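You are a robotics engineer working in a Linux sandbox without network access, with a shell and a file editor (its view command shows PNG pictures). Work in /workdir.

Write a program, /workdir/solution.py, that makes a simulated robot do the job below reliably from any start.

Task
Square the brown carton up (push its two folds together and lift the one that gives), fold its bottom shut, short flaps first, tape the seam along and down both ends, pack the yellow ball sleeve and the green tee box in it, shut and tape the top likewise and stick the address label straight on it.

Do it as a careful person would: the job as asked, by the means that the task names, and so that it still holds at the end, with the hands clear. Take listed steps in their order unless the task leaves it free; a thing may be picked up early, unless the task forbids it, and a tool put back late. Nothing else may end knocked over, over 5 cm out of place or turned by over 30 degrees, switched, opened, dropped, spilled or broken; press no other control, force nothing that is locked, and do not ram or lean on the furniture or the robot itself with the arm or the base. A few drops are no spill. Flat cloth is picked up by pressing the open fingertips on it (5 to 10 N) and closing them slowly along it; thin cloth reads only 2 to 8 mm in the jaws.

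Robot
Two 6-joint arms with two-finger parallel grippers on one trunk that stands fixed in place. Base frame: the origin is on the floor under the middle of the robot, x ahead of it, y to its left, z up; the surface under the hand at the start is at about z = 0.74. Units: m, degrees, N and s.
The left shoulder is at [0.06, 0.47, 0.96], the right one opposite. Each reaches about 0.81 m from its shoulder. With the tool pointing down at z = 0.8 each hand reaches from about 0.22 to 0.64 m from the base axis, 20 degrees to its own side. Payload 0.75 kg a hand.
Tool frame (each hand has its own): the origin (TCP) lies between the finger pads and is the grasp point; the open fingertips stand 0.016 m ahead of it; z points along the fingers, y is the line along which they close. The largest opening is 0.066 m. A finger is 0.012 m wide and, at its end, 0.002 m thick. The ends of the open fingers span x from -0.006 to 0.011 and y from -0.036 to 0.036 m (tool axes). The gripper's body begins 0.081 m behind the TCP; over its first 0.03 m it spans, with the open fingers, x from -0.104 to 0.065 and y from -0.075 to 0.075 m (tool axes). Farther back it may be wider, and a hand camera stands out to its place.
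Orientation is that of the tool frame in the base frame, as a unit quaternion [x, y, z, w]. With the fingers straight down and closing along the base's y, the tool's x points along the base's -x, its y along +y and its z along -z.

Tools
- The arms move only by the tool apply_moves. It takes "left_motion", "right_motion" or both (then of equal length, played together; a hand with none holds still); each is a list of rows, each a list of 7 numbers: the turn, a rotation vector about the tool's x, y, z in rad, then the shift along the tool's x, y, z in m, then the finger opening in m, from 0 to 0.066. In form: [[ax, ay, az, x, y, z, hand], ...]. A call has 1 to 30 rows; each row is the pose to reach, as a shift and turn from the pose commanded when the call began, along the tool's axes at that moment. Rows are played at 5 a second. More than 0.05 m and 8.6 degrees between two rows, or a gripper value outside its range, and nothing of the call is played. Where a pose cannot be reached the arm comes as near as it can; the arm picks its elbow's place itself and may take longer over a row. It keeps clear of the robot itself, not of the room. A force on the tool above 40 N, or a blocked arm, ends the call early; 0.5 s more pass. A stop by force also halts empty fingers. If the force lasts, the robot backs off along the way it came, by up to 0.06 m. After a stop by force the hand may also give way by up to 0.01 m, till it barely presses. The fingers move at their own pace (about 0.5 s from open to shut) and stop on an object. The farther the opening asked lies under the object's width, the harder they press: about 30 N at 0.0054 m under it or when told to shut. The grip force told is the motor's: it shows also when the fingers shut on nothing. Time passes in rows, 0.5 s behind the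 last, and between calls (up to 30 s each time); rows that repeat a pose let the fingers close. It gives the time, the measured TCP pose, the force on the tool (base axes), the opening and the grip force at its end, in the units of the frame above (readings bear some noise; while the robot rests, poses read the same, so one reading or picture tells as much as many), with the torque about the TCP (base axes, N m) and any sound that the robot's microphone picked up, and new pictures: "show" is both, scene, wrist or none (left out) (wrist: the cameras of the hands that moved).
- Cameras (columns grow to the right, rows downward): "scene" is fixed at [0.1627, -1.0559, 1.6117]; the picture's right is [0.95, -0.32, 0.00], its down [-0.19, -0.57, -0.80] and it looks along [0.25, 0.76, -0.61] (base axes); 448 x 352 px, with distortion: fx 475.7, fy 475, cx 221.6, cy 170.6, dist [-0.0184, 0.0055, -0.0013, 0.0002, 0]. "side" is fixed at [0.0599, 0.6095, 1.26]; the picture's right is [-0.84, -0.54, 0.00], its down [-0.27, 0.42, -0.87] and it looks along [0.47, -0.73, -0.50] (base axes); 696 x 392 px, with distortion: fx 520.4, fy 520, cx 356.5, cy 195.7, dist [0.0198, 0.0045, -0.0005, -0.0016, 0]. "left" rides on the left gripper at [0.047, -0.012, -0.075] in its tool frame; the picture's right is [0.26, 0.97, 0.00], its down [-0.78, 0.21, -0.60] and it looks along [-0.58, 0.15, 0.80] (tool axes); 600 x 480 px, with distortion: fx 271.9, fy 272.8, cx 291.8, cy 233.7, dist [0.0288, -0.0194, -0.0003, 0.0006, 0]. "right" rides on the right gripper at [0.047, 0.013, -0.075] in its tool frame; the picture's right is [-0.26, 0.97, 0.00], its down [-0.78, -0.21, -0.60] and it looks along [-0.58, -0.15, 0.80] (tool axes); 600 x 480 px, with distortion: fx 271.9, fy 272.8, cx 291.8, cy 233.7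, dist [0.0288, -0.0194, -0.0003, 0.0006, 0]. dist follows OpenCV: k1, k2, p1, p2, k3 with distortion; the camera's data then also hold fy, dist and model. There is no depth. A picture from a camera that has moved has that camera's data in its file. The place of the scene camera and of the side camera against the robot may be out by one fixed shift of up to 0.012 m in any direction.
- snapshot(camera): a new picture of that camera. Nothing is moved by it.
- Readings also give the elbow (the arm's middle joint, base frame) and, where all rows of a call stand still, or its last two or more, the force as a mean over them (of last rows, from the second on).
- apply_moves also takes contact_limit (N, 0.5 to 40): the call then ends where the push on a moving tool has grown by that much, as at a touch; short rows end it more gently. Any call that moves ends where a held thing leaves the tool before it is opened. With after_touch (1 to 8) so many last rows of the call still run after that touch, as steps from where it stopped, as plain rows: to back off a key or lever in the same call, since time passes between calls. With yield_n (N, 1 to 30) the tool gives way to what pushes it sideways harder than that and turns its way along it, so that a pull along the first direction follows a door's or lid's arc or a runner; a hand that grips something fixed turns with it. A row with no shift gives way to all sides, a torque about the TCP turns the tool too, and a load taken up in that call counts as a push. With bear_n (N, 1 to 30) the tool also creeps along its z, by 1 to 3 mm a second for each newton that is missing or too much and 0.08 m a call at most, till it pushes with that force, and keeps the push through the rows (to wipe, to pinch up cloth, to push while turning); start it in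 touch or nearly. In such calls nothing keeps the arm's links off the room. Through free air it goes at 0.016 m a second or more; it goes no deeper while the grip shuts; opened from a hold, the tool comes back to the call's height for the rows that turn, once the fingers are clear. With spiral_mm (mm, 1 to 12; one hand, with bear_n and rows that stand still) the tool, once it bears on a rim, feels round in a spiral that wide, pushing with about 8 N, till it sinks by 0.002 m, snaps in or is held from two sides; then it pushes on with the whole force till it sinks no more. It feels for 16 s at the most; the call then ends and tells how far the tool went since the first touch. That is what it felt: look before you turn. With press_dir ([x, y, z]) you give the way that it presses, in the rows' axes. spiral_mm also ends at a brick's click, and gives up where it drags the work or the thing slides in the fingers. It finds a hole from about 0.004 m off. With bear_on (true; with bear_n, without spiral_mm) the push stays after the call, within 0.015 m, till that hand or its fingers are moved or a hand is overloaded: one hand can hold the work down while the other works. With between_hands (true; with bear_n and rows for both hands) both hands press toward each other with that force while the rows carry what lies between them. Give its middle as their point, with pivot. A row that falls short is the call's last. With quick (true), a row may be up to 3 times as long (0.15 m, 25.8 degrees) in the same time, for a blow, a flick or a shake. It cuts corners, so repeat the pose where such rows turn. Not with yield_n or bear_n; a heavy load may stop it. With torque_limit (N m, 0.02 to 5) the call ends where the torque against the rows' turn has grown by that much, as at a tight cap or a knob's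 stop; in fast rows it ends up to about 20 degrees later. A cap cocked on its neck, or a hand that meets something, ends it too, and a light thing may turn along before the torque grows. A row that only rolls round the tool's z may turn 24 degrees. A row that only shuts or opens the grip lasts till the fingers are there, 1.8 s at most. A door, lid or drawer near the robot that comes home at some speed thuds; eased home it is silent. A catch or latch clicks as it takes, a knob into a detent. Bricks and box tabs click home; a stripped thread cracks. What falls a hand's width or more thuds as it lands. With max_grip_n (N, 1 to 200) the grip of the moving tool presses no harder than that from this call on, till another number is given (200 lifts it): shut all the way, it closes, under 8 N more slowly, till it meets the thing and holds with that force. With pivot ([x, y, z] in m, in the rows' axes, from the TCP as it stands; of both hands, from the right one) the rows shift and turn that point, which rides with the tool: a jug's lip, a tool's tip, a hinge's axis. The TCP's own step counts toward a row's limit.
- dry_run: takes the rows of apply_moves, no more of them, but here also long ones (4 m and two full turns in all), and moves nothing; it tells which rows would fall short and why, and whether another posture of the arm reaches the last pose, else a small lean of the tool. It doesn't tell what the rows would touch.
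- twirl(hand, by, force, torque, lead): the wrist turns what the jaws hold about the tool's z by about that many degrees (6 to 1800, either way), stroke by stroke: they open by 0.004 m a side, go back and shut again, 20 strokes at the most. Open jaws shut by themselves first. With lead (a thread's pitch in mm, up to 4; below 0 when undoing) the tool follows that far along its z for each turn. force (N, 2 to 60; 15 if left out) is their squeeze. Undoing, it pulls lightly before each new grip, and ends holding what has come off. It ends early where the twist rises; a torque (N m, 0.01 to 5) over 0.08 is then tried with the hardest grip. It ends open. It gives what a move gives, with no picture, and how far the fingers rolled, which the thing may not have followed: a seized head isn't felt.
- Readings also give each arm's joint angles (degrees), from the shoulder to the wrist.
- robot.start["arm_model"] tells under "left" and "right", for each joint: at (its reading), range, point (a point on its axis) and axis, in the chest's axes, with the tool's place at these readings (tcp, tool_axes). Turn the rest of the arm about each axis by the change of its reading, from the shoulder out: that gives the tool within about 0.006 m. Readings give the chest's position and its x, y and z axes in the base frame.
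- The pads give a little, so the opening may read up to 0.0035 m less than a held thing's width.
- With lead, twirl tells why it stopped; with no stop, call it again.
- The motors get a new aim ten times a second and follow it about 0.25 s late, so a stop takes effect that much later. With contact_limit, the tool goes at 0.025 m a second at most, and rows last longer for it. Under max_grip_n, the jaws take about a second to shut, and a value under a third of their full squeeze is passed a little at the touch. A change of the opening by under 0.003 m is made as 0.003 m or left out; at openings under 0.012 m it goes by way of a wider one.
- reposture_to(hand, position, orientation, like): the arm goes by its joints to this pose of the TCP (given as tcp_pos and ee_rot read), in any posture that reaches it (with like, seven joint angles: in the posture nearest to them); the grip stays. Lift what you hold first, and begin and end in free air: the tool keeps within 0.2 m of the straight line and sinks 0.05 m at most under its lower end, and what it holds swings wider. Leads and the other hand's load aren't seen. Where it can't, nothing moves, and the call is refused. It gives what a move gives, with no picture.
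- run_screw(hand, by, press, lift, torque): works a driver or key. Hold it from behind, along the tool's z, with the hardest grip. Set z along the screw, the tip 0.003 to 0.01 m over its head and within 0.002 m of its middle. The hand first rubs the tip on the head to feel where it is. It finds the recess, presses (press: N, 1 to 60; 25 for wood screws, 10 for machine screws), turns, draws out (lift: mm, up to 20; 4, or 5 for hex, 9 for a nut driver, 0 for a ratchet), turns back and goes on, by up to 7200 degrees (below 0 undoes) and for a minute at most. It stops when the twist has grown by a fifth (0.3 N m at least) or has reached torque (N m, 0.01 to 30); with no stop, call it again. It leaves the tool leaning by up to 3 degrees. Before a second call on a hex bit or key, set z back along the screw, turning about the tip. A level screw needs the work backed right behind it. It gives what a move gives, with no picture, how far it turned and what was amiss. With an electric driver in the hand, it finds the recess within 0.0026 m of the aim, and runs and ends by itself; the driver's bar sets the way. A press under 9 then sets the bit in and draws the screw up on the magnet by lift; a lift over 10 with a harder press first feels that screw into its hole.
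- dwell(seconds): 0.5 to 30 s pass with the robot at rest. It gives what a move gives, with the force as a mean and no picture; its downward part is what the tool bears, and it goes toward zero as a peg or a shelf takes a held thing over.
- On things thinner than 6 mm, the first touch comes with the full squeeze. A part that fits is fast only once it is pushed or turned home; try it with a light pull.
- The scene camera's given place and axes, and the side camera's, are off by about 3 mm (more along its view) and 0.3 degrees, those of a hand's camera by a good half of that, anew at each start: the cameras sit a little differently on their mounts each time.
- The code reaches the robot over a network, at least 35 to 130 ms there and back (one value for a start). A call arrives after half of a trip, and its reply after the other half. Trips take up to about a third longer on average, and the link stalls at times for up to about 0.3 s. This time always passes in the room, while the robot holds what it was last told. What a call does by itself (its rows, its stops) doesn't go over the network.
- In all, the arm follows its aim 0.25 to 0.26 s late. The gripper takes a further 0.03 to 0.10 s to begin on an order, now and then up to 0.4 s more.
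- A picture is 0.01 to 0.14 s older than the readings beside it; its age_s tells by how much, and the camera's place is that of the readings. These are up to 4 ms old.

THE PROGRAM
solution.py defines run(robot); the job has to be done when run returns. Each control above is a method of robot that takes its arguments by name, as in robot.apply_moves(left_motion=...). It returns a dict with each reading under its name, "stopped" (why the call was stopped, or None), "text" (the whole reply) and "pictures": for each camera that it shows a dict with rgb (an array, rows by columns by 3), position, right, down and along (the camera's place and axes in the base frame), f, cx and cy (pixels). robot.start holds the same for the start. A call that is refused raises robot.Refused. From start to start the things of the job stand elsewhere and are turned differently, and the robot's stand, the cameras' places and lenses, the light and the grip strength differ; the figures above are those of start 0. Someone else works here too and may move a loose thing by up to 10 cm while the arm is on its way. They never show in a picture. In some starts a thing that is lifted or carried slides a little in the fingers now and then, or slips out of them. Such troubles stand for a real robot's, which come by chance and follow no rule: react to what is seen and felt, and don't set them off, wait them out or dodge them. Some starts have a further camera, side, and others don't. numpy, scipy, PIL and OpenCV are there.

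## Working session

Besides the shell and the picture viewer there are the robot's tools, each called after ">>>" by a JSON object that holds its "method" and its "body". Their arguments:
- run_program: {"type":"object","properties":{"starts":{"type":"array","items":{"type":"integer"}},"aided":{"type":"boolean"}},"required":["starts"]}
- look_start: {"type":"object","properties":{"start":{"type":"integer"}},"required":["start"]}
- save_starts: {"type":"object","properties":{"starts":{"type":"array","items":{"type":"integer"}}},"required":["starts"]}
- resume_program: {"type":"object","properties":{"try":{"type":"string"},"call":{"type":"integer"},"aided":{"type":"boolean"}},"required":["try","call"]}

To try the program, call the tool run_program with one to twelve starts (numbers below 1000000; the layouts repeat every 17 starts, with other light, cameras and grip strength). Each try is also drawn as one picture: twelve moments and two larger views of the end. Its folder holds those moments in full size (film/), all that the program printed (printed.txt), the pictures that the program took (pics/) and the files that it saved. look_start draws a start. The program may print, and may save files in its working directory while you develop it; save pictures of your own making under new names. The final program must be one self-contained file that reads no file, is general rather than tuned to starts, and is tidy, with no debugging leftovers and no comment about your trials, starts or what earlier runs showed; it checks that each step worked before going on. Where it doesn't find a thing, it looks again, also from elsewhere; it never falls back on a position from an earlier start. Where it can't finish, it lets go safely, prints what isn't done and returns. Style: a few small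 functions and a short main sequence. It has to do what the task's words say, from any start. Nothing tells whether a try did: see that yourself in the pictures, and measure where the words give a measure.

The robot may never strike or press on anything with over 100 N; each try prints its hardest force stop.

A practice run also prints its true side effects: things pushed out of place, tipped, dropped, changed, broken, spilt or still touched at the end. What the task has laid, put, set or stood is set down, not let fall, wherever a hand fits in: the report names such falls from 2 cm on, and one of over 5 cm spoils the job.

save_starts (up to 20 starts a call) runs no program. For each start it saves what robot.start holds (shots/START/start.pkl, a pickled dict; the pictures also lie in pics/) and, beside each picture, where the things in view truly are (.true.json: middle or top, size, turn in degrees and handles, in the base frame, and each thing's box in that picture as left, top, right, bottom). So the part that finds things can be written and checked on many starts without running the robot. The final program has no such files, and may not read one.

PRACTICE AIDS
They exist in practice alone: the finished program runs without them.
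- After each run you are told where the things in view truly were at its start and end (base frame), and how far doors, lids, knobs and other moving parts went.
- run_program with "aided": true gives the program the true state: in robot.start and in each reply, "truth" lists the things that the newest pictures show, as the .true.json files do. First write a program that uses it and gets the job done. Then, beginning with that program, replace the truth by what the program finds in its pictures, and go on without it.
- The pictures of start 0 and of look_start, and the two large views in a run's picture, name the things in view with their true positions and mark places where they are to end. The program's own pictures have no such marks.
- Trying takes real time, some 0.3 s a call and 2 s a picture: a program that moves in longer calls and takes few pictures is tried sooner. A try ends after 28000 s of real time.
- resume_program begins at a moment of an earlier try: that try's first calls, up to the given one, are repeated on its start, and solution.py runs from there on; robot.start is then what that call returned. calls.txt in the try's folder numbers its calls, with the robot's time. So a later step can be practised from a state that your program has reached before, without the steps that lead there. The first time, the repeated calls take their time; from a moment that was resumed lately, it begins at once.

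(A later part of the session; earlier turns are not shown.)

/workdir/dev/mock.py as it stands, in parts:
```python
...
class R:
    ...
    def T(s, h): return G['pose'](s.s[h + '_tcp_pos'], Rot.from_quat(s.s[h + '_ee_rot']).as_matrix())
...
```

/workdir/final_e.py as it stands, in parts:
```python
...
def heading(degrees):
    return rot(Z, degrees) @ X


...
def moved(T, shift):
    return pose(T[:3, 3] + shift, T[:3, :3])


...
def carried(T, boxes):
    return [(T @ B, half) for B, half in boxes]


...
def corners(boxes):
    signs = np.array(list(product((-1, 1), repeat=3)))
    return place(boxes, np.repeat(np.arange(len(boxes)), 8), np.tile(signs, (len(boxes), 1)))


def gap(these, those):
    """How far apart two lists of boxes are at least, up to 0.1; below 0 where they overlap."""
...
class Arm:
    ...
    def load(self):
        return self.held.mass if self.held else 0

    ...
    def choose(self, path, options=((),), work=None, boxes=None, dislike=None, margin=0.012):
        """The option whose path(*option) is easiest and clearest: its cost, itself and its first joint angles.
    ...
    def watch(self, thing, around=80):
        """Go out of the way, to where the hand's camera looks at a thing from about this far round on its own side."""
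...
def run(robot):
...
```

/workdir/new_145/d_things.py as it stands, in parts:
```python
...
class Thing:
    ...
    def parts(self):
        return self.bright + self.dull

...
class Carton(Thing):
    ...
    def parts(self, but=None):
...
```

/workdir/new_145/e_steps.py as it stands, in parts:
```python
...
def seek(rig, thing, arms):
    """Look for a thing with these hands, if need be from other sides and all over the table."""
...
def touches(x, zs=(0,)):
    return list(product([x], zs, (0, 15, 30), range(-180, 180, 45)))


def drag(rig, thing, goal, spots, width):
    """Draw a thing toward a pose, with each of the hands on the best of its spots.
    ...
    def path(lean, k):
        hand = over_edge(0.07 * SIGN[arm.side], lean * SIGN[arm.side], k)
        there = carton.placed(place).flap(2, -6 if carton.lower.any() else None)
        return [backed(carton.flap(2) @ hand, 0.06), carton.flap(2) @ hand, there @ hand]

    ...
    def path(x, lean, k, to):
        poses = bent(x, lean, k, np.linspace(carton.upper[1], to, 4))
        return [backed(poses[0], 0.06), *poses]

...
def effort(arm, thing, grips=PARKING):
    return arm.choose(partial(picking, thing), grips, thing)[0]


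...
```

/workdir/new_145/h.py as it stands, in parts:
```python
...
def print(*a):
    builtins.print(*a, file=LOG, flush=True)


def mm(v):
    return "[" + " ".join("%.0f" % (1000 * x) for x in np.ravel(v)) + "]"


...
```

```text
truly, parts that move: brown carton back wall turns from 90 (shut) to 0 (open) degrees: 178 at the start, 45.7 to 178 on the way, 90 at the end; brown carton back bottom flap turns from 90 (shut) to 0 (open) degrees: 0 at the start, -2 to 90.3 on the way, 90 at the end; brown carton right wall turns from 90 (shut) to 0 (open) degrees: 2 at the start, 2 to 134.3 on the way, 90 at the end; brown carton right bottom flap turns from 90 (shut) to 0 (open) degrees: -0 at the start, -0 to 172 on the way, 89.7 at the end; brown carton front bottom flap turns from 90 (shut) to 0 (open) degrees: 0 at the start, -0.1 to 90.3 on the way, 90 at the end; brown carton back top flap turns from 90 (shut) to 0 (open) degrees: 0 at the start, -1.2 to 90.3 on the way, 90.3 at the end; brown carton left wall turns from 90 (shut) to 0 (open) degrees: 2 at the start, 2 to 134.3 on the way, 90 at the end; brown carton left bottom flap turns from 90 (shut) to 0 (open) degrees: 0 at the start, -4.5 to 101.1 on the way, 89.7 at the end
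```

```bash
cd /workdir; sed -n 1,66p new/e_steps.py; ls runs/146_start178/pics/*.png | xargs -n1 basename | sort -n | tail -60 | tr '\n' ' '
```

```text
# ---------------------------------------------------------------- setting down, and trying again

def from_above(*path):
    return [moved(path[0], 0.06 * Z), *path]


def put_down(arm, place):
    """Set down what the hand holds, and let go."""
    hand = place @ pose(inv(arm.in_hand)[:3, 3], arm.taken.T)
    hanging = TABLE - corners(carried(hand @ arm.in_hand, arm.held.parts()))[:, 2].min()
    arm.begin(lambda: [moved(hand, max(0.11, hanging + 0.04) * Z), hand], margin=0.004)
    arm.move(moved(hand, 0.012 * Z), step=0.012)
    arm.leave(place)
    arm.move(moved(hand, 0.002 * Z), step=0.003)
    arm.jaws(min(arm.width + 0.025, OPEN))
    arm.shift(0.07 * Z, step=0.015)


def withdraw(arm):
    """Put back what the hand holds, and get it clear of whatever it touches."""
    arm.push = np.zeros(3)
    for _ in range(3):
        with suppress(Failed):
            return put_down(arm, arm.origin) if arm.held else arm.let_go(np.clip(arm.width + 0.015 * (not arm.grip), 0.035, OPEN))


def seek(rig, thing, arms):
    """Look for a thing with these hands, if need be from other sides and all over the table."""
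    def look(around, reach):
        for arm in arms:
            arm.watch(thing, around + RANDOM.uniform(-25, 25))
        return rig.locate(thing, reach=(reach, reach, thing.tumble), guises=thing.guises())

    last = thing.T
    spots = sorted(grid((0.35, 0.55), np.arange(-0.65, 0.4, 0.25), last[2, 3]), key=lambda spot: distance(pose(spot), last))
    elsewhere = [(pose(spot, last[:3, :3]), 40, 0.21) for spot in spots]
    for thing.T, *how in [(last, 80, 0.15), (last, 40, 0.3), (last, 110, 0.4), *elsewhere]:
        with suppress(Failed):
            if look(*how) > 0.12:
                look(60, 0.1)
            rig.just_found = thing
            return
    thing.T = last
    raise Failed(f"the {thing.name} is lost")


def attempt(step, rig, thing, *more, arms=None):
    """Do a step on a thing; where that fails, get the hands clear, look again and begin the step anew."""
    for _ in range(6):
        try:
            return step(rig, thing, *more)
        except Failed as why:
            print(f"Beginning a step anew, as {why}.")
        for arm in arms or rig.arms:
            withdraw(arm)
            if arm.held:
                raise Failed(f"the {arm.held.name} cannot be put down")
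        seek(rig, thing, arms or rig.arms)
        for arm in arms or rig.arms:
            arm.watch(rig.carton)
    return step(rig, thing, *more)


def dragging(thing, goal, x, z, lean, toward):
1226_right.png 1227_left.png 1228_side.png 1230_scene.png 1231_right.png 1232_left.png 1233_side.png 1236_scene.png 1237_right.png 1238_left.png 1239_side.png 1248_scene.png 1249_right.png 1250_left.png 1251_side.png 1262_scene.png 1263_left.png 1264_side.png 1276_right.png 1277_left.png 1278_side.png 1282_scene.png 1283_right.png 1284_left.png 1285_side.png 1290_scene.png 1291_right.png 1292_left.png 1293_side.png 1297_scene.png 1298_right.png 1299_left.png 1300_side.png 1303_scene.png 1304_right.png 1305_left.png 1306_side.png 1310_scene.png 1311_right.png 1312_left.png 1313_side.png 1317_scene.png 1318_right.png 1319_side.png 1323_right.png 1324_left.png 1325_side.png 1328_scene.png 1329_right.png 1330_side.png 1334_right.png 1335_left.png 1336_side.png 1353_scene.png 1354_right.png 1355_left.png 1356_side.png 1362_scene.png 1363_right.png 1364_side.png 
```

View /workdir/runs/146_start186/film.png

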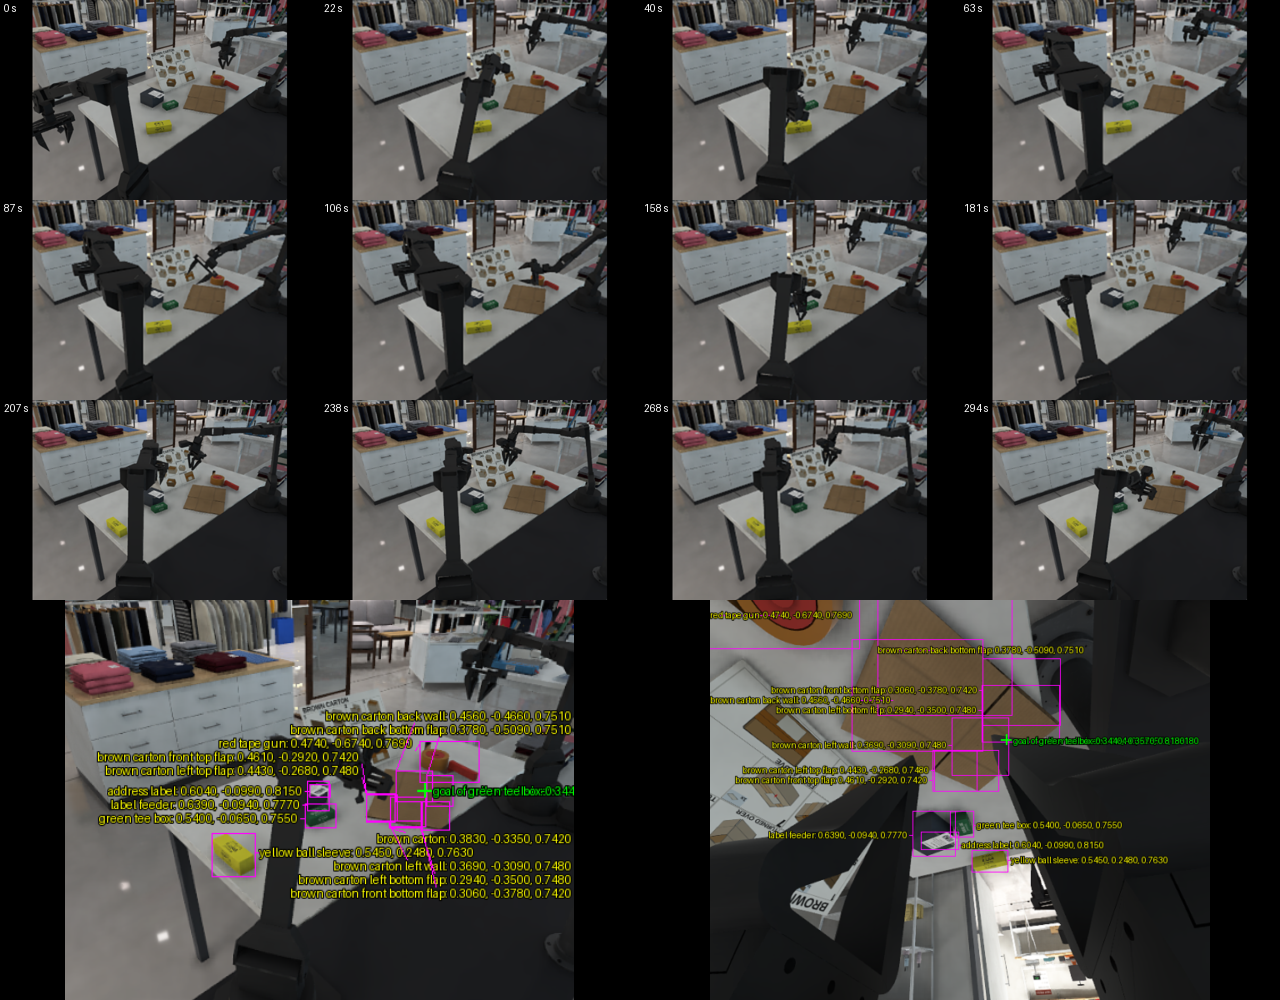

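View /workdir/runs/146_start178/film.png

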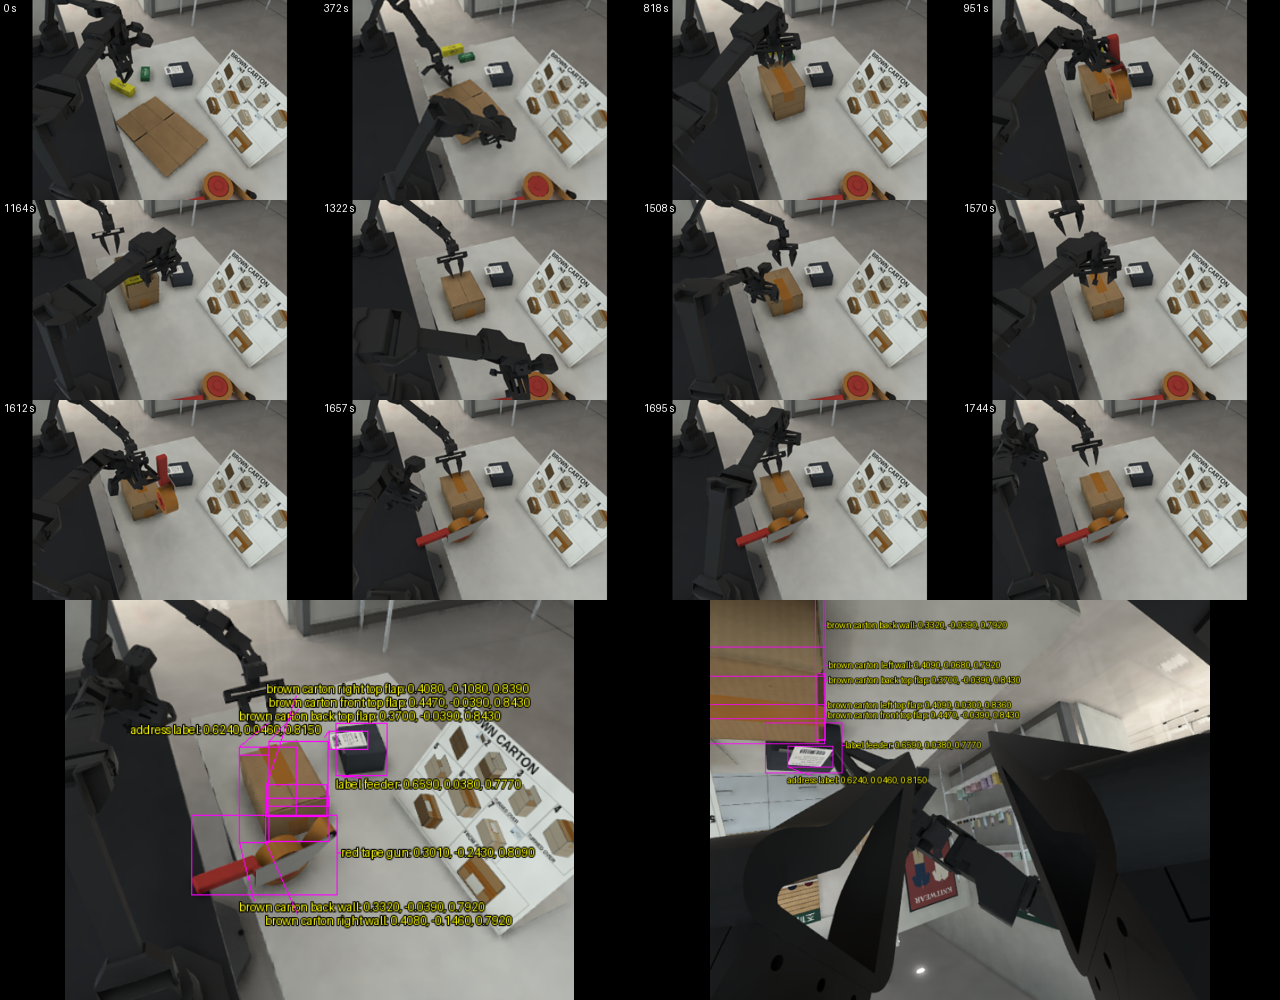

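```bash
cd /workdir/new; grep -n "^def \|^class " e_steps.py | sed -n 30,200p | tr '\n' ' '; echo; a=$(grep -n "^def effort" e_steps.py | cut -d: -f1); sed -n "$((a-30)),$((a+110))p" e_steps.py; grep -n "class Gun" -A50 d_things.py
```

```text
335:def push_short(rig, carton, side, to): 361:def pinch_short(rig, carton): 391:def bend_long(rig, carton, side, back_to): 413:def on_flaps(rig, carton, way): 421:def press_flaps(rig, carton, T): 429:def shut_right(rig, carton): 439:def shut_left(rig, carton): 451:def shut_long(rig, carton): 462:def shut(rig, carton): 469:def on_handle(lean): 479:def over_handle(T, spot, lean, k): 485:def grips(gun, spot, room=-0.005): 490:def lead(rig, gun, *goals): 510:def turn_over(rig, gun, middle): 535:def cornered(rig, gun, spot): 541:def put_back(rig, gun): 563:def take_gun(rig, gun): 585:def rolling(rig, x, z, lean=0.0, pry=0.0): 595:def upend(rig, carton): 607:def roll_up(rig, carton): 625:def roll_along(rig): 640:def taped(rig, carton, points): 644:def tape_strip(rig, gun): 661:def squeezing(way, hold, *grip): 667:def squeezing_cost(rig, way, holds, grips, dislike): 672:def squeeze(rig, carton, force, way, holds, grips, dislike): 694:def at_corner(out, _, roll, lean, k, off): 702:def turn(rig, carton): 733:def hold_shut(rig, carton): 737:def tape(rig, carton): 749:def flipping(carton, place): 766:def flip(rig, carton): 779:def picking(thing, along, lean, turn_by, depth=0.016): 786:def pick(arm, thing, grips): 796:def unfit(rig, thing, T): 809:def effort(arm, thing, grips=PARKING): 813:def park(rig, thing): 830:def is_in(carton, thing): 834:def pack(rig, thing, along, roll, incline): 870:def fill(rig, carton): 883:def on_label(sway, k): 889:def label_place(carton, arm): 894:def peeling(feeder, *grip): 899:def laying(place, grip, height,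 ahead=0.0): 904:def plan_label(rig, carton, feeder): 928:def peel(rig, feeder, arm, grip): 939:def lay(rig, carton, arm, grip): 955:def press_on(rig, label, arm): 979:def label_carton(rig, carton): 995:def turning_room(place): 999:def carton_room(place): 1003:def best_place(rig, fixed, room, wish, weights, labour=lambda place: 0): 1013:def flipping_cost(rig, place): 1019:def squaring_room(rig, flat): 1027:def crowding(rig, place): 1037:def squaring_cost(rig, place): 1049:def squaring_place(rig): 1060:def plan_places(rig): 1075:def clear_bench(rig, _): 
def picking(thing, along, lean, turn_by, depth=0.016):
    """The path to one of the goods, with the jaws over its long sides."""
    (_, half), = thing.bright
    tip = np.array([along * (half[0] - 0.016), 0, half[2] - depth])
    return from_above(thing.T @ pose(R=rot(Z, turn_by)) @ tool(tip, tilt(X, lean), x=-X))


def pick(arm, thing, grips):
    """Take one of the goods by the best of these grips, and lift it."""
    above, taken = picking(thing, *arm.begin(partial(picking, thing), grips, thing, OPEN,
                                             dislike=lambda along, lean, *_: abs(lean) / 200 + abs(along) / 2))
    across = 2 * thing.bright[0][1][1]
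    arm.grasp(taken, 15, across - 0.006, across + 0.002)
    arm.take(thing)
    arm.move(above, step=0.015)


def unfit(rig, thing, T):
    """How badly this place suits one of the goods while the carton is worked on."""
    boxes = carried(T, thing.parts())
    (x, y, _), reach = corners(boxes).T, np.linalg.norm((T[:3, 3] - SHOULDER["left"])[:2])
    return (lacking(gap(boxes, rig.work_room), 0.02) ** 0.5 + 2 * lacking(gap(boxes, rig.boxes(thing)), 0.04)
            + lacking(gap(boxes, carton_room(rig.packing_place)), 0.08)
            + lacking(min(x.min() - rig.near_edge, rig.left_end - y.max()), 0.012)
            + lacking(min(0.62 - reach, reach - 0.34), 0.05) ** 0.5)


PARKING = list(product((-0.5, 0, 0.5), range(-45, 46, 15), (0, 180), (0.02,)))


def effort(arm, thing, grips=PARKING):
    return arm.choose(partial(picking, thing), grips, thing)[0]


def park(rig, thing):
    """Move one of the goods out of the way; where the left hand cannot reach it, the right one passes it on."""
    places = [(pose(p, rot(Z, a)),) for a in range(0, 360, 45)
              for p in grid(np.arange(0.25, 0.64, 0.03), np.arange(-0.02, 0.5, 0.03), thing.T[2, 3])]
    for arm in rig.arms[::-1] if effort(rig.left, thing) > effort(rig.right, thing) + 2 else [rig.left]:
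        if unfit(rig, thing, thing.T) > 0.3:
            pick(arm, thing, PARKING)
            _, place, _ = arm.choose(lambda T: from_above(T @ inv(arm.in_hand)), places,
                                     dislike=lambda T: 4 * unfit(rig, thing, T) + np.abs(T[:2, 3] - [0.5, 0.4]) @ [1, 3])
            put_down(arm, *place or [arm.origin])
            rig.locate(thing)
            if arm is rig.right:
                arm.watch(rig.carton)
    if unfit(rig, thing, thing.T) > 1.5:
        raise Failed(f"the {thing.name} is still in the way")


def is_in(carton, thing):
    return np.all(np.abs(at(inv(carton.T), thing.T[:3, 3])) < np.array([LENGTH, WIDTH, HEIGHT]) / 2)


def pack(rig, thing, along, roll, incline):
    """Lay one of the goods across the carton's floor. The hand only fits in leaning, with its fingers near the far wall."""
    arm, carton, floor = rig.left, rig.carton, 0.0055 - HEIGHT / 2

    def inside(x, height, yaw=0.0, rolled=0.0):
        R = rot(Z, yaw) @ rot(Y, -rolled)
        return carton.T @ tool(rot(Z, yaw) @ [0, -0.052, 0] + [x, 0, floor + height], R @ tilt(-Y, 32), x=R @ Y)

    def path(yaw):
        return [inside(0, 0.25, yaw), inside(0, 0.175, yaw), inside(0, 0.165),
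                inside(along, 0.1, 0, roll), inside(along, 0.05, 0, roll)]

    def above_floor():
        return at(inv(carton.T), corners(thing.boxes()))[:, 2].min() - floor

    if is_in(carton, thing):
        return
    grips = [(1, 32 - incline, a) for a in (0, 180)]
    if effort(arm, thing, grips) > 3:
        park(rig, thing)
    pick(arm, thing, grips)
    yaw, = arm.begin(path, [(50,), (-50,)], carton, boxes=arm.obstacles(carton))
    if rig.strayed(thing) > 0.012:
        raise Failed(f"the {thing.name} has slid in the fingers")
    arm.move(*path(yaw), step=0.015)
    for limit in (7, 12):
        if above_floor() > 0.008:
            arm.shift(-(above_floor() + 0.005) * Z, contact_limit=limit)
    arm.leave(pose(thing.T[:3, 3], axes(Z, x=thing.T[:3, 0])), carton.T[2, 3] + floor)
    arm.jaws(arm.width + 0.011)
    arm.move(inside(along, 0.1, 0, roll), inside(0, 0.15), backed(inside(0, 0.15), 0.08), step=0.015)
    rig.locate(thing, carton, reach=(0.04, 0.03, 0.4))
    if not is_in(carton, thing):
        raise Failed(f"the {thing.name} is not in the carton")


def fill(rig, carton):
    attempt(hold, rig, carton, rig.left, rig.packing_place)
    rig.left.let_go()
    attempt(pack, rig, rig.sleeve, 0.039, 9, 3)
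    attempt(pack, rig, rig.tees, -0.023, 0, 12)
    rig.things = [carton, rig.feeder, rig.gun]


# ---------------------------------------------------------------- the label

PINCHED = (0.015 - LABEL[0] / 2) * X


def on_label(sway, k):
    """The tool's pose in the label's frame, with the jaws over the label's free end."""
    R = rot(Y, 15) @ rot(Z, -sway)
    return tool(PINCHED + 0.018 * np.sin(np.radians(sway)) * Y, R @ X, y=k * R @ Z)


def label_place(carton, arm):
    """On the near long flap, with the label's free end toward the hand that lays it."""
    return carton.T @ pose([0, 0.039, TOP], rot(Z, 90 - 90 * SIGN[arm.side]))


def peeling(feeder, *grip):
    T, way = feeder.T @ on_label(*grip), ([-0.003, 0, 0.015], [-0.023, 0, 0.045], [-0.05, 0, 0.1])
    return [backed(T, 0.05), T, *[moved(T, feeder.T[:3, :3] @ by) for by in way]]


def laying(place, grip, height, ahead=0.0):
    """The tool's pose while it lowers the label to a place, far end first."""
    return place @ pose(PINCHED + [ahead, 0, height], rot(Y, 8)) @ pose(-PINCHED) @ on_label(*grip)


def plan_label(rig, carton, feeder):
    """The hand and the grip that best serve to peel and to lay the label, and where the carton is out of their way."""
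    def to_peel(arm, grip, *things):
        with supposing(rig, things=[feeder, rig.gun, *things]):
            return arm.choose(partial(peeling, feeder), [grip], feeder, rig.furniture + rig.boxes(), margin=0.02)[0]

    def to_lay(arm, grip):
        path = [laying(label_place(carton, arm), grip, height) for height in (0.09, 0.005)]
        return arm.choose(lambda: path, work=carton, boxes=rig.furniture + rig.boxes())[0]

    def labour(arm, grip, aside):
        cost = to_peel(arm, grip, carton.placed(aside)) + to_lay(arm, grip)
        if distance(aside, carton.T) > 0.01:
            cost += 0.3 * arm.other.choose(partial(dragging, carton, aside), touches(0), carton, rig.furniture)[0]
        return cost + distance(aside, carton.T) + lacking(gap(carton.placed(aside).boxes(), rig.boxes(carton)), 0.03)

145:class Gun(Thing):
146-    """Its frame has x from the handle to the head and z up, while it lies on its plate as it should."""
147-
148-    def __init__(self):
149-        roll = [(pose(ROLL, rot(Z, a)), np.array([0.0505, 0.0135, 0.0235])) for a in range(0, 180, 30)]
150-        handle = block([-0.1515, -0.0275, -0.014], [-0.027, -0.0075, 0.013])
151-        head = block([0.06, -0.063, -0.029], [0.154, -0.044, 0.029])
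152-        plate = block([-0.039, -0.045, -0.029], [0.08, 0.016, -0.025])
153-        tape = pose([0.099, -0.01, 0], rot(Z, -48)), np.array([0.057, 0.017, 0.027])
154-        super().__init__("tape gun", RUST, [handle, *roll], [head], [(RED, [handle])], [head, tape, plate], mass=0.45)
155-
156-    def patches(self):
157-        """Face down, its plate hides all but one side of the roll."""
158-        whole, handle = super().patches()
159-        side = RUST, carried(self.T, [block([0, 0.018, -0.024], [0.07, 0.05, 0.022])])
160-        return [whole if self.T[2, 2] > -0.5 else side, handle]
161-
162-    def guises(self):
163-        return [self.placed(pose(self.T[:3, 3], rot(Z, bearing(self.T[:, 0])) @ rot(Y, -pitch) @ rot(X, roll)))
164-                for pitch, roll in ((0, 0), (4.3, 180), (21, -90), (7, 90), (-48, -90))]
165-
166-
167-def label_feeder():
168-    """Its frame is that of the label on it, with x from the label's free end to its far end."""
169-    body, back = (block([x, -0.059, -FEEDER_HEIGHT], [0.095, 0.059, -0.001]) for x in (-0.013, 0.05))
170-    sides = [block([-0.013, k * 0.033, -0.04], [0.05, k * 0.059, -0.001]) for k in (1, -1)]
171-    return Thing("label feeder", WHITE, [(np.eye(4), LABEL / 2)], [body], [(SLATE, [back]), (SLATE, sides)])
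172-
173-
174-def refine(views, things, others, slack):
175-    """The views, shifted by about `slack` at most, and the things, varied, so that they fit; and the share that does."""
176-    def scene(x):
177-        changes, shifts = np.split(x, [len(SLIDING) * len(things)])
178-        return ([view.posed(moved(view.T, shift)) for view, shift in zip(views, shifts.reshape(-1, 3))],
179-                [thing.varied(change) for thing, change in zip(things, np.split(changes, len(things)))])
180-
181-    spread = np.concatenate([thing.spread if thing.floor else thing.spread_in_hand for thing in things]
182-                            + [np.full(3 * len(views), slack)])
183-    x, share = fit(scene, np.zeros(len(spread)), spread, others)
184-    return *scene(x), share
185-
186-
187-def swivelled(views, thing, tcp, others):
188-    """About the pose in which a held thing is seen, as it may have swivelled between the pads."""
189-    def share(T):
190-        return refine(views, [thing.placed(T)], others, 0.003)[2]
191-
192-    poses = [tcp @ pose(R=rot(Y, a)) @ inv(tcp) @ thing.T for a in range(-30, 31, 6)]
193-    if share(thing.T) > 0.8:
194-        return thing.T
195-    return max(poses, key=lambda T: share(T) - angle(T, thing.T) / 120)
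```

```bash
cd /workdir; R=runs/146_start186/pics; ls $R/*.png | xargs -n1 basename | sort -n | tail -42 | tr '\n' ' '; S=runs/146_start178/pics; python3 mont.py v/m.png 3 0.9 $(ls $R/*_right.png | sort -t/ -k4 -n | tail -2) $(ls $R/*_left.png | sort -t/ -k4 -n | tail -1) $S/1276_right.png $S/1283_right.png $S/1285_side.png; grep -n "" runs/146_start186/calls.txt | sed -n 140,185p | cut -d: -f2 | tr '\n' ';'; cat new/mock.py | head -70
```

```text
108_right.png 115_right.png 121_scene.png 123_right.png 125_left.png 127_side.png 131_scene.png 132_left.png 133_side.png 147_left.png 148_side.png 151_scene.png 152_right.png 153_side.png 166_scene.png 167_right.png 168_left.png 169_side.png 173_scene.png 174_right.png 175_left.png 176_side.png 188_scene.png 189_right.png 190_left.png 191_side.png 202_scene.png 203_right.png 204_left.png 205_side.png 217_scene.png 218_right.png 219_left.png 220_side.png 232_scene.png 233_right.png 234_left.png 235_side.png 246_scene.png 247_right.png 248_left.png 249_side.png 140 201.3 s reposture_to;141 202.4 s dwell;142 202.6 s snapshot;143 202.7 s snapshot;144 202.8 s snapshot;145 202.9 s snapshot;146 204.7 s reposture_to;147 205.8 s reposture_to;148 206.9 s dwell;149 207.1 s snapshot;150 207.2 s snapshot;151 207.3 s snapshot;152 207.4 s snapshot;153 209.5 s reposture_to;154 211.0 s reposture_to;155 212.4 s reposture_to;156 213.5 s apply_moves;157 215.2 s apply_moves;158 216.2 s apply_moves;159 217.6 s apply_moves;160 219.7 s reposture_to;161 221.6 s reposture_to;162 222.7 s dwell;163 222.8 s snapshot;164 222.9 s snapshot;165 223.1 s snapshot;166 223.2 s snapshot;167 225.4 s reposture_to;168 227.5 s reposture_to;169 228.7 s apply_moves;170 230.1 s apply_moves;171 231.1 s apply_moves;172 232.6 s apply_moves;173 234.6 s reposture_to;174 236.6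 s reposture_to;175 237.7 s dwell;176 237.8 s snapshot;177 237.9 s snapshot;178 238.1 s snapshot;179 238.2 s snapshot;180 240.4 s reposture_to;181 242.3 s reposture_to;182 243.4 s apply_moves;183 244.8 s apply_moves;184 245.9 s apply_moves;185 247.3 s apply_moves;"""mock.py [-v] layouts...: kinematics-only run of the code base."""
import sys, os, pickle, glob, time, subprocess
V = '-v' in sys.argv; args = [a for a in sys.argv[1:] if a != '-v']
if len(args) > 1:
    from concurrent.futures import ThreadPoolExecutor
    for o in ThreadPoolExecutor(2).map(lambda a: subprocess.run([sys.executable, __file__, a] + ['-v'] * V, capture_output=True, text=True, env=dict(os.environ, OMP_NUM_THREADS='1', OPENBLAS_NUM_THREADS='1')), args): print(o.stdout + o.stderr[-800:], end='', flush=True)
    sys.exit()
n = int(args[0]); os.makedirs(f'/tmp/mock{n}', exist_ok=True); os.chdir(f'/tmp/mock{n}')
for f in sorted(glob.glob('/workdir/new/[a-f]_*.py')) + ['/workdir/new/h.py']: exec(compile(open(f).read(), f, 'exec'))
MOCK, VERBOSE = True, V
st = pickle.load(open(f'/workdir/shots/{n}/start.pkl', 'rb'))
class R:
    class Refused(Exception): pass
    def __init__(s): s.start = st; s.s = dict(st, stopped=None, text=''); s.q = {h: np.radians(np.delete(st[h + '_joint angles'], 2)) for h in SIDES}
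    def out(s, dt):
        s.s = dict(s.s, time=s.s['time'] + dt, **{h + '_joint angles': np.insert(np.degrees(q), 2, 0) for h, q in s.q.items()}); return s.s
    def apply_moves(s, **k):
        for h in SIDES:
            if h + '_motion' in k:
                c = Chain(h); T = c.forward(s.q[h]); rows = k[h + '_motion']
                s.q[h] = c.follow(s.q[h], [T @ pose(w[3:6], turned(w[:3])) for w in rows])[-1]; s.s[h + '_width'] = rows[-1][6] or (0.006 if k.get('max_grip_n') == 10 else getattr(s, 'w', 0))
        return s.out(0.5 + len(rows) / 5)
    def reposture_to(s, hand, position, orientation, like): s.q[hand] = np.radians(np.delete(like, 2)); return s.out(2)
    def dwell(s, seconds): return s.out(seconds)
robot = R()
Chain.lag = lambda *a: 0
NOISE = float(os.environ.get('NOISE', 0)); rng = np.random.default_rng(int(os.environ.get('SEED', 0)) * 100 + n)
def _loc(rig, *things, **k):
    if not NOISE: return 0.0
    t = things[0]
    if t.floor and not any(a.push.any() for a in rig.arms):
        t.T = swung(moved(t.T, NOISE * np.r_[np.clip(rng.normal(0, 0.005, 2), -0.009, 0.009), 0]), rot(Z, NOISE * rng.normal(0, 1.2) + 1e-9))
        if t.name == 'carton' and t.T[2, 2] > 0.9 and t.spread[7]:
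            t.upper = np.where(t.upper < 8, np.clip(rng.normal(1, 3, 4) * NOISE, -6, 7), t.upper)
    return 0.0
Rig.locate = _loc
Rig.redder = lambda *a: float(sys._getframe(2).f_code.co_name not in ("flip", "turn"))
_grasp0 = Arm.grasp
def _mg(arm, T, force, least, most):
    robot.w = max((least + most) / 2, 0); _grasp0(arm, T, force, least, most); robot.w = 0
Arm.grasp = _mg
def look_round(rig):
    Ts, (rig.near_edge, rig.left_end), rig.furniture = pickle.load(open('/workdir/new/layouts.pkl', 'rb'))[n]
    things = [Carton(), Cuboid("ball sleeve", YELLOW, 0.135, 0.046, 0.046), Cuboid("tee box", GREEN, 0.095, 0.05, 0.03), label_feeder(), Gun()]
    rig.carton, rig.sleeve, rig.tees, rig.feeder, rig.gun = rig.things = [t.placed(T) for t, T in zip(things, Ts)]
    for a in rig.arms: a.repose(HOME)
_route = Arm.route
def _rt(arm, q):
    r = _route(arm, q)
    if len(r) > 1 and arm.held and arm.held.mass: print('  detour with gun', where(('_rt', 'travel')), len(r))
    return r
Arm.route = _rt
run(robot)
builtins.print(f'--- layout {n}\n' + ''.join(l for l in open('log.txt') if V or not l.startswith(('==', '   ', 'edges')) or l.startswith(('    ', '   why'))), end='')
```

View /workdir/v/m.png

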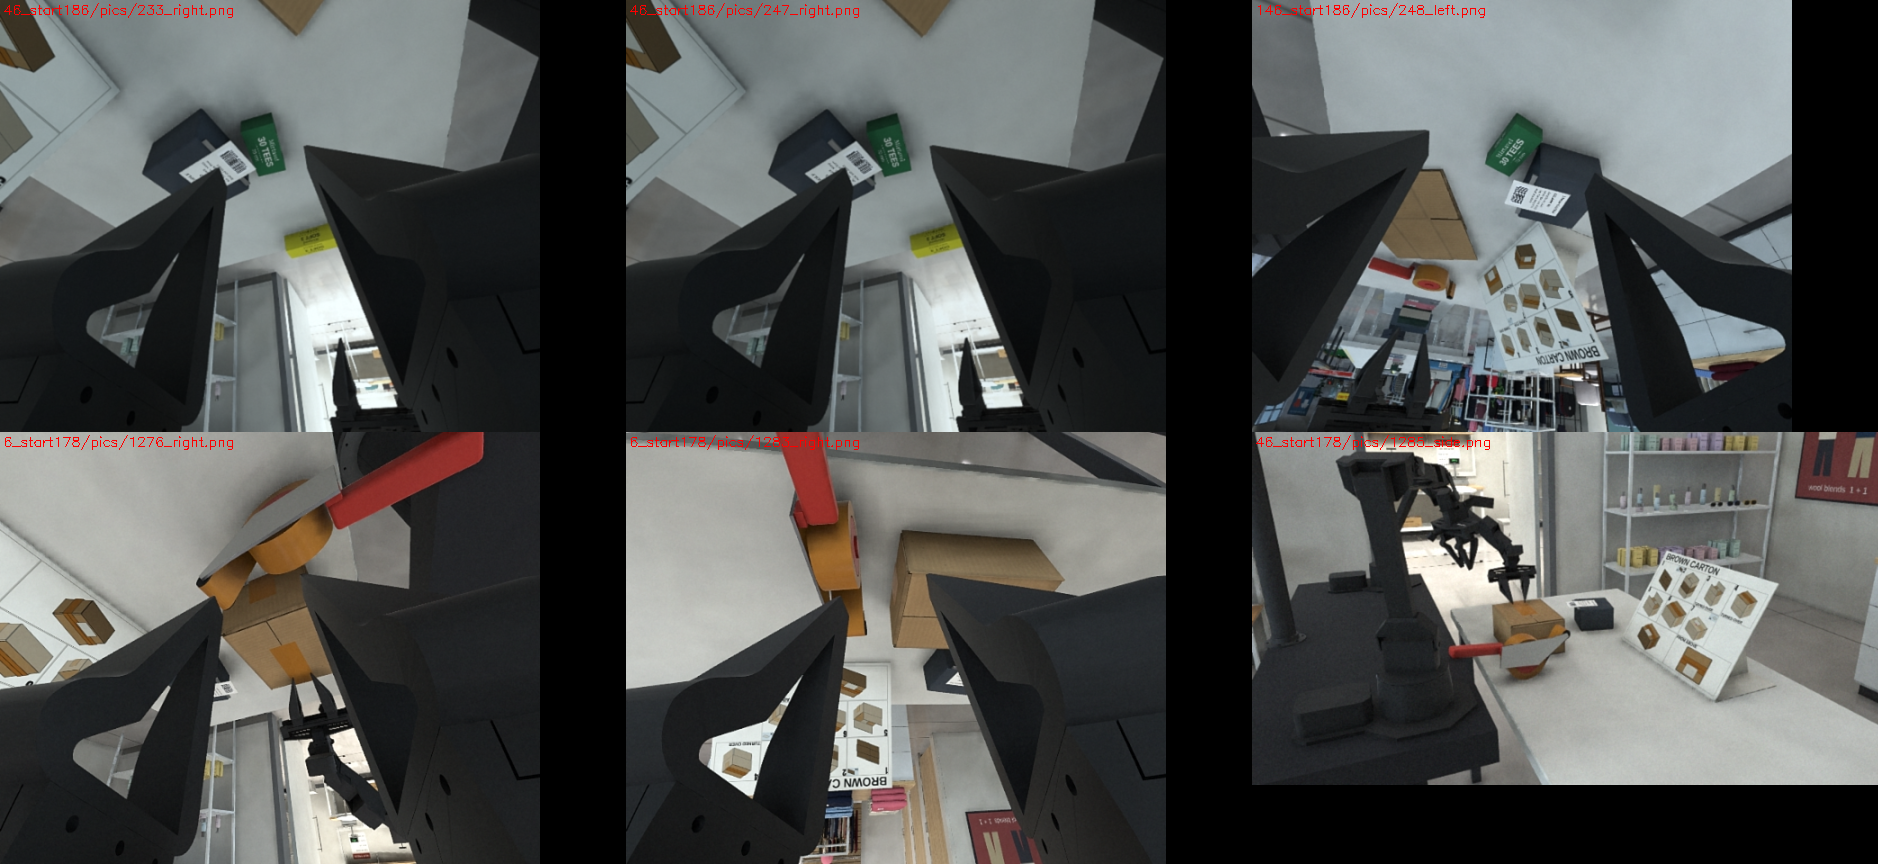

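```bash
cd /workdir/new; cat > /tmp/e.py <<'EOF'
import sys
sys.path.insert(0,'/workdir/new'); from sub import *
sub('e_steps.py', '''def park(rig, thing):
    """Move one of the goods out of the way; where the left hand cannot reach it, the right one passes it on."""
''', '''def draw_clear(rig, thing):
    """Draw one of the goods with the fingertips away from what hems it in."""
    def room(T):
        boxes = carried(T, thing.parts())
        x, y, _ = corners(boxes).T
        return min(gap(boxes, rig.furniture[1:] + rig.boxes(thing)), 4 * (x.min() - rig.near_edge), 4 * (rig.left_end - y.max()))

    goal = max((moved(thing.T, 0.06 * heading(a)) for a in range(0, 360, 30)), key=room)
    arm = min(rig.arms, key=lambda arm: arm.choose(partial(dragging, thing, goal), touches(0), thing)[0])
    drag(rig, thing, goal, {arm: touches(0)}, 0)
    seek(rig, thing, [arm])
    arm.watch(rig.carton)


def park(rig, thing):
    """Move one of the goods out of the way; where the left hand cannot reach it, the right one passes it on."""
    if all(effort(arm, thing) > 4 for arm in rig.arms):
        draw_clear(rig, thing)
''')
sub('d_things.py', '(21, -90), (7, 90), (-48, -90))]', '(21, -90), (0, -90), (7, 90), (-48, -90))]')
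EOF
python3 /tmp/e.py; sed -n 469,583p e_steps.py; sed -n 644,660p e_steps.py; sed -n 733,747p e_steps.py
sed -e 's/^run(robot)$//' -e '/^builtins.print(f.--- layout/d' mock.py > /tmp/mockbase.py
cat > /tmp/m1.py <<'EOF'
import sys; sys.argv=['x','16']
exec(open('/tmp/mockbase.py').read())
VERBOSE=True
_lr=look_round
def look_round(rig):
    _lr(rig); rig.tees.T=moved(rig.tees.T, np.array([0.54,-0.065,rig.tees.T[2,3]])-rig.tees.T[:3,3])
    for n2,(Ts,_,_) in pickle.load(open('/workdir/new/layouts.pkl','rb')).items(): pass
    builtins.print('efforts',[effort(a,rig.tees) for a in rig.arms])
_cb=clear_bench
_sq=slide
def slide(rig,*a):
    builtins.print('tees',mm(rig.tees.T[:3,3])); builtins.print(open('log.txt').read()[-2500:]); os._exit(0)
run(robot)
builtins.print(open('log.txt').read()[-2500:])
EOF
timeout 200 python3 -u /tmp/m1.py
```

```text
def on_handle(lean):
    """The tool's pose in the gun's frame, with the jaws over the front of the handle."""
    return pose([-0.055, -0.018, -0.003], axes(tilt(X, lean), y=Y))


TIPPED = inv(moved(on_handle(38), [-0.006, 0, -0.002]))
HANDLE_MIDDLE, HANDLE_END = np.array([-0.075, -0.018, 0]), np.array([-0.13, -0.018, 0])
FROM_ABOVE = list(product(range(-45, 46, 15), (1, -1)))


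def over_handle(T, spot, lean, k):
    """The tool's pose with the jaws over a spot of the gun's handle, whichever way up the gun lies at T."""
    level = min(T[:3, 1], T[:3, 2], key=lambda axis: abs(axis[2]))
    return pose(at(T, spot), rot(level, lean) @ axes(-Z, y=k * level))


def grips(gun, spot, room=-0.005):
    """The ways to take the gun at this spot of its handle without the hand running into its roll or head."""
    return [grip for grip in FROM_ABOVE if gap(carried(over_handle(gun.T, spot, *grip), PALM), gun.boxes()) > room]


def lead(rig, gun, *goals):
    """Take the lying gun by its handle and lead it, without lifting it, to the first of these poses that it can get to."""
    def path(lean, k, rank):
        held = inv(gun.T) @ over_handle(gun.T, HANDLE_MIDDLE, lean, k)
        way = [moved(gun.placed(T).T, 0.002 * Z) for T in steps(gun.T, [goals[rank]], 0.05, 12)]
        return from_above(*[T @ held for T in (gun.T, *way)])

    def dislike(lean, k, rank):
        return abs(lean) / 100 + 2 * rank + 3 * ((lean, k) not in roomy)

    roomy = grips(gun, HANDLE_MIDDLE, 0.002)
    options = [(*grip, rank) for grip in grips(gun, HANDLE_MIDDLE) for rank in range(len(goals))]
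    *grip, rank = rig.right.begin(path, options, gun, 0.055, boxes=rig.right.obstacles(gun), margin=0.004, dislike=dislike)
    _, taken, *rest = path(*grip, rank)
    rig.right.grasp(taken, 200, 0.012, 0.04)
    rig.right.move(*rest, step=0.008)
    gun.become(gun.placed(goals[rank]))
    rig.right.let_go(0.055)


def turn_over(rig, gun, middle):
    """Lift the gun by its handle's end, so that it hangs between the pads, swing it on past upright and lay it on its plate."""
    arm = rig.right

    def lifting(lean, k, nearer):
        T = over_handle(gun.T, HANDLE_END, lean, k)
        return from_above(moved(T, 0.006 * Z), moved(T, 0.3 * Z + nearer * unit((SHOULDER["right"] - T[:3, 3]) * [1, 1, 0])))

    def lowering(lean, place):
        arc = (0.06, 0.3, 60), (0.17, 0.3, 0), (0.17, 0.24, 0), (0.1, 0.23, 0), (0.04, 0.2, 0), (0, 0.16, 0), (0, 0.004, 0)
        return [moved(over_handle(place, HANDLE_END + ahead * X, lean + back, k), up * Z) for ahead, up, back in arc]

    lean, k, nearer = arm.begin(lifting, [(*grip, nearer) for grip in FROM_ABOVE for nearer in (0, 0.08, 0.16)], gun, 0.045)
    _, taken, hanging = lifting(lean, k, nearer)
    arm.grasp(taken, 200, 0.012, 0.026)
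    arm.take(gun)
    arm.move(hanging, step=0.012)
    arm.in_hand = pose(R=hanging[:3, :3].T @ axes(np.cross(gun.T[:3, 1], Z), x=-Z)) @ pose(-HANDLE_END)
    places = [gun.placed(pose(middle, rot(Z, a)), floor=TABLE).T for a in (0, -30, 30)]
    lean, place = arm.begin(lowering, product((-50, -35, -20), places))
    arm.leave(place)
    arm.move(*lowering(lean, place), step=0.01)
    arm.let_go(0.045)


def cornered(rig, gun, spot):
    """Whether the hand has no room over this spot of the gun's handle."""
    return rig.right.choose(lambda *grip: from_above(over_handle(gun.T, spot, *grip)), grips(gun, spot), gun,
                            rig.right.obstacles(gun), margin=0.004)[0] > 2


def put_back(rig, gun):
    """Get the gun to lie at its place, also if it has fallen on its back or on an edge."""
    if rig.right.held:
        put_down(rig.right, rig.gun_place)
    middle = [rig.near_edge + 0.2, -0.48, TABLE]
    for _ in range(8):
        if distance(gun.T, rig.gun_place) < 0.03 and angle(gun.T, rig.gun_place) < 12:
            return
        spot = HANDLE_MIDDLE if gun.T[2, 2] > -0.5 else HANDLE_END
        if cornered(rig, gun, spot):
            drag(rig, gun, moved(gun.T, 0.06 * unit((middle - at(gun.T, spot)) * [1, 1, 0])), {rig.right: touches(ROLL[0])}, 0.02)
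        elif gun.T[2, 2] > 0.5:
            lead(rig, gun, rig.gun_place, blend(gun.T, rig.gun_place, 0.5), pose(middle, gun.T[:3, :3]))
        elif gun.T[2, 2] > -0.5:
            rolled = swung(gun.T, rot(np.cross(gun.T[:3, 2], Z), 48))
            lead(rig, gun, rolled, *[pose(middle, rot(Z, a) @ gun.T[:3, :3]) for a in (-bearing(gun.T[:, 0]) / 2, 0)])
        else:
            turn_over(rig, gun, middle)
        seek(rig, gun, [rig.right])
    raise Failed("the gun does not get back to its place")


def take_gun(rig, gun):
    """Take the gun by its handle; as it is lifted, it tips till the handle's end bears on the hand.

    Its place is where it first lay, or where someone else has put it since."""
    arm = rig.right

    def path(lean, glance):
        T = gun.T @ on_handle(lean)
        return [gun.T @ on_handle(glance) @ pose([0.035, 0, -0.153]), moved(T, 0.1 * Z), T]

    put_back(rig, gun)
    _, above, taken = path(*arm.begin(path, product((34, 26, 18, 10), (0, 25)), gun, 0.045, margin=0.002,
                                      dislike=lambda lean, glance: glance / 25 - lean / 40))
    arm.move(above)
    if distance(gun.T, rig.gun_place) > 0.035:
        rig.gun_place = gun.T
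    arm.grasp(taken, 200, 0.012, 0.026)
    arm.take(gun)
    arm.origin, arm.in_hand = rig.gun_place, TIPPED
    arm.move(moved(taken, 0.12 * Z), step=0.01)

def tape_strip(rig, gun):
    """Lay a strip from the right wall to beyond the seam's middle, while the left hand holds the flaps down."""
    take_gun(rig, gun)
    rig.left.press(-16 * Z, rig.left.aim)
    spot = upend(rig, rig.carton)
    roll_up(rig, rig.carton)
    roll_along(rig)
    rig.right.move(spot)
    try:
        attempt(put_back, rig, gun, arms=[rig.right])
    except Failed as why:
        print(f"The tape gun is not back at its place, as {why}.")
    rig.right.watch(rig.carton)
    if not (taped(rig, rig.carton, ON_SEAM) and taped(rig, rig.carton, ON_WALL)):
        raise Failed("the tape has gaps")


def hold_shut(rig, carton):
    press_flaps(rig, carton, on_flaps(rig, carton, ((0, 0.05), (0, 0.003)))[1])


def tape(rig, carton):
    """Tape the seam in two halves, with a half turn of the carton between them."""
    carton.spread = RACKING
    attempt(tape_strip, rig, rig.gun, arms=[rig.right])
    rig.left.lift_off()
    rig.left.watch(carton)
    attempt(turn, rig, carton)
    attempt(hold_shut, rig, carton)
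    attempt(tape_strip, rig, rig.gun, arms=[rig.right])
    rig.left.lift_off()

efforts [inf, inf]
tees [550 160 755]
edges 0.254 0.299 clutter ['[642 -640 744 860 -203 1018]'] []
   carton [423 -401 746] 119 
   ball sleeve [393 79 763] -120 
   tee box [540 -65 755] 80 
   label feeder [607 -101 815] 8 
   tape gun [478 -675 769] -13 
== 1 clear the bench #2 t=4 cpu=0
== 2 park ball sleeve #2 t=4 cpu=48
  l park/pick cost 0.10 (0 0 0 0.02) [ 50  39  73   0  68 -70]
  l park/put_down cost 0.05 () [24 41 59  0 79 24]
== 3 park tee box #13 t=21 cpu=51
  r draw_clear/drag cost 1.02 (0 0 30 0) [ 47  49  59 -27  53  60]
  r park/pick cost 0.23 (0 15 0 0.02) [ 40  46  64  11  58 -44]
  r park/put_down cost 0.04 () [ 66  41  64   7  61 -27]
  l park/pick cost 0.06 (0 0 180 0.02) [ 61  31  92   0  57 -29]
  l park/put_down cost 0.90 () [32 55 36  0 89 32]
places [400 -40] [400 30] [400 -95] 100 [550 250] 0 [550 160] 180
== 4 square carton #51 t=82 cpu=56
```

```bash
cd /workdir/new; grep -n "def locate" -A48 *_things.py c_motion.py | cut -d- -f3- | head -90; grep -n "def placed" -A16 d_things.py | head -30; cat f_main.py
```

```text
c_motion.py:337:    def locate(self, *things, reach=(0.12, 0.12, 0.5), guises=()):
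        """Bring the poses of things, and those of the hands, up to date; gives how far off the first thing was."""
        views, before = self.views(scatter(things[0].looks(), 60)), corners(things[0].boxes())
        holding = [arm for arm in self.arms if arm.held in things]
        for arm in holding:
            arm.held.T = swivelled(views, arm.held, arm.tcp, self.boxes(arm.held))
        for view, shifted in zip(views, sight(views, things, self.boxes(*things), reach, guises=guises)):
            if view.camera.arm:
                view.camera.arm.chain = view.camera.arm.chain.shifted((shifted.T - view.T)[:3, 3])
        for arm in holding:
            arm.in_hand = inv(arm.tcp) @ arm.held.T
        self.just_found = None
        return np.linalg.norm(corners(things[0].boxes()) - before, axis=1).max()

    def strayed(self, *things):
        """The same, for things that the cameras may be unable to make out from where they are."""
        try:
            return self.locate(*things)
        except Failed:
            return 0.0

    def redder(self, points, beside):
        """The share of the points that the cameras show redder than the points beside them."""
        votes = np.zeros(len(points))
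        for view in self.views(points):
            free = view.sees(points, self.boxes()) & view.sees(beside)
            votes += free * np.clip(np.subtract(*sample(view.tint[..., 0], view.project([points, beside]))) - 0.06, -0.06, 0.06)
        return np.mean(votes > 0)
57:    def placed(self, T, **changes):
58-        """A copy of it at another pose."""
59-        other = copy.copy(self)
60-        vars(other).update(changes, T=T)
61-        return other.grounded()
62-
63-    def become(self, other):
64-        vars(self).update(vars(other))
65-
66-    def guises(self):
67-        """Copies of it in the other states in which a mishap may leave it."""
68-        return []
69-
70-    def varied(self, x, **changes):
71-        return self.placed(swung(moved(self.T, x[:3]), turned(x[3:6])), **changes)
72-
73-


# ---------------------------------------------------------------- the job

JOB = [("clear the bench", clear_bench),
       ("square the carton", partial(attempt, square)),
       ("stand it up", partial(attempt, stand_up)),
       ("shut its bottom", shut),
       ("tape its bottom", tape),
       ("turn it over", partial(attempt, flip)),
       ("pack it", fill),
       ("shut its top", shut),
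       ("tape its top", tape),
       ("stick the label on", label_carton)]


def find_things(rig):
    for _ in range(2):
        with suppress(Failed):
            return look_round(rig)
    look_round(rig)


def run(robot):
    rig, done = Rig(robot), 0
    try:
        find_things(rig)
        for _, step in JOB:
            step(rig, rig.carton)
            done += 1
    except Exception as why:
        print(f"Stopped: {why}. Not done: {', '.join(what for what, _ in JOB[done:])}.")
        for arm in rig.arms:
            with suppress(robot.Refused):
                withdraw(arm)
```

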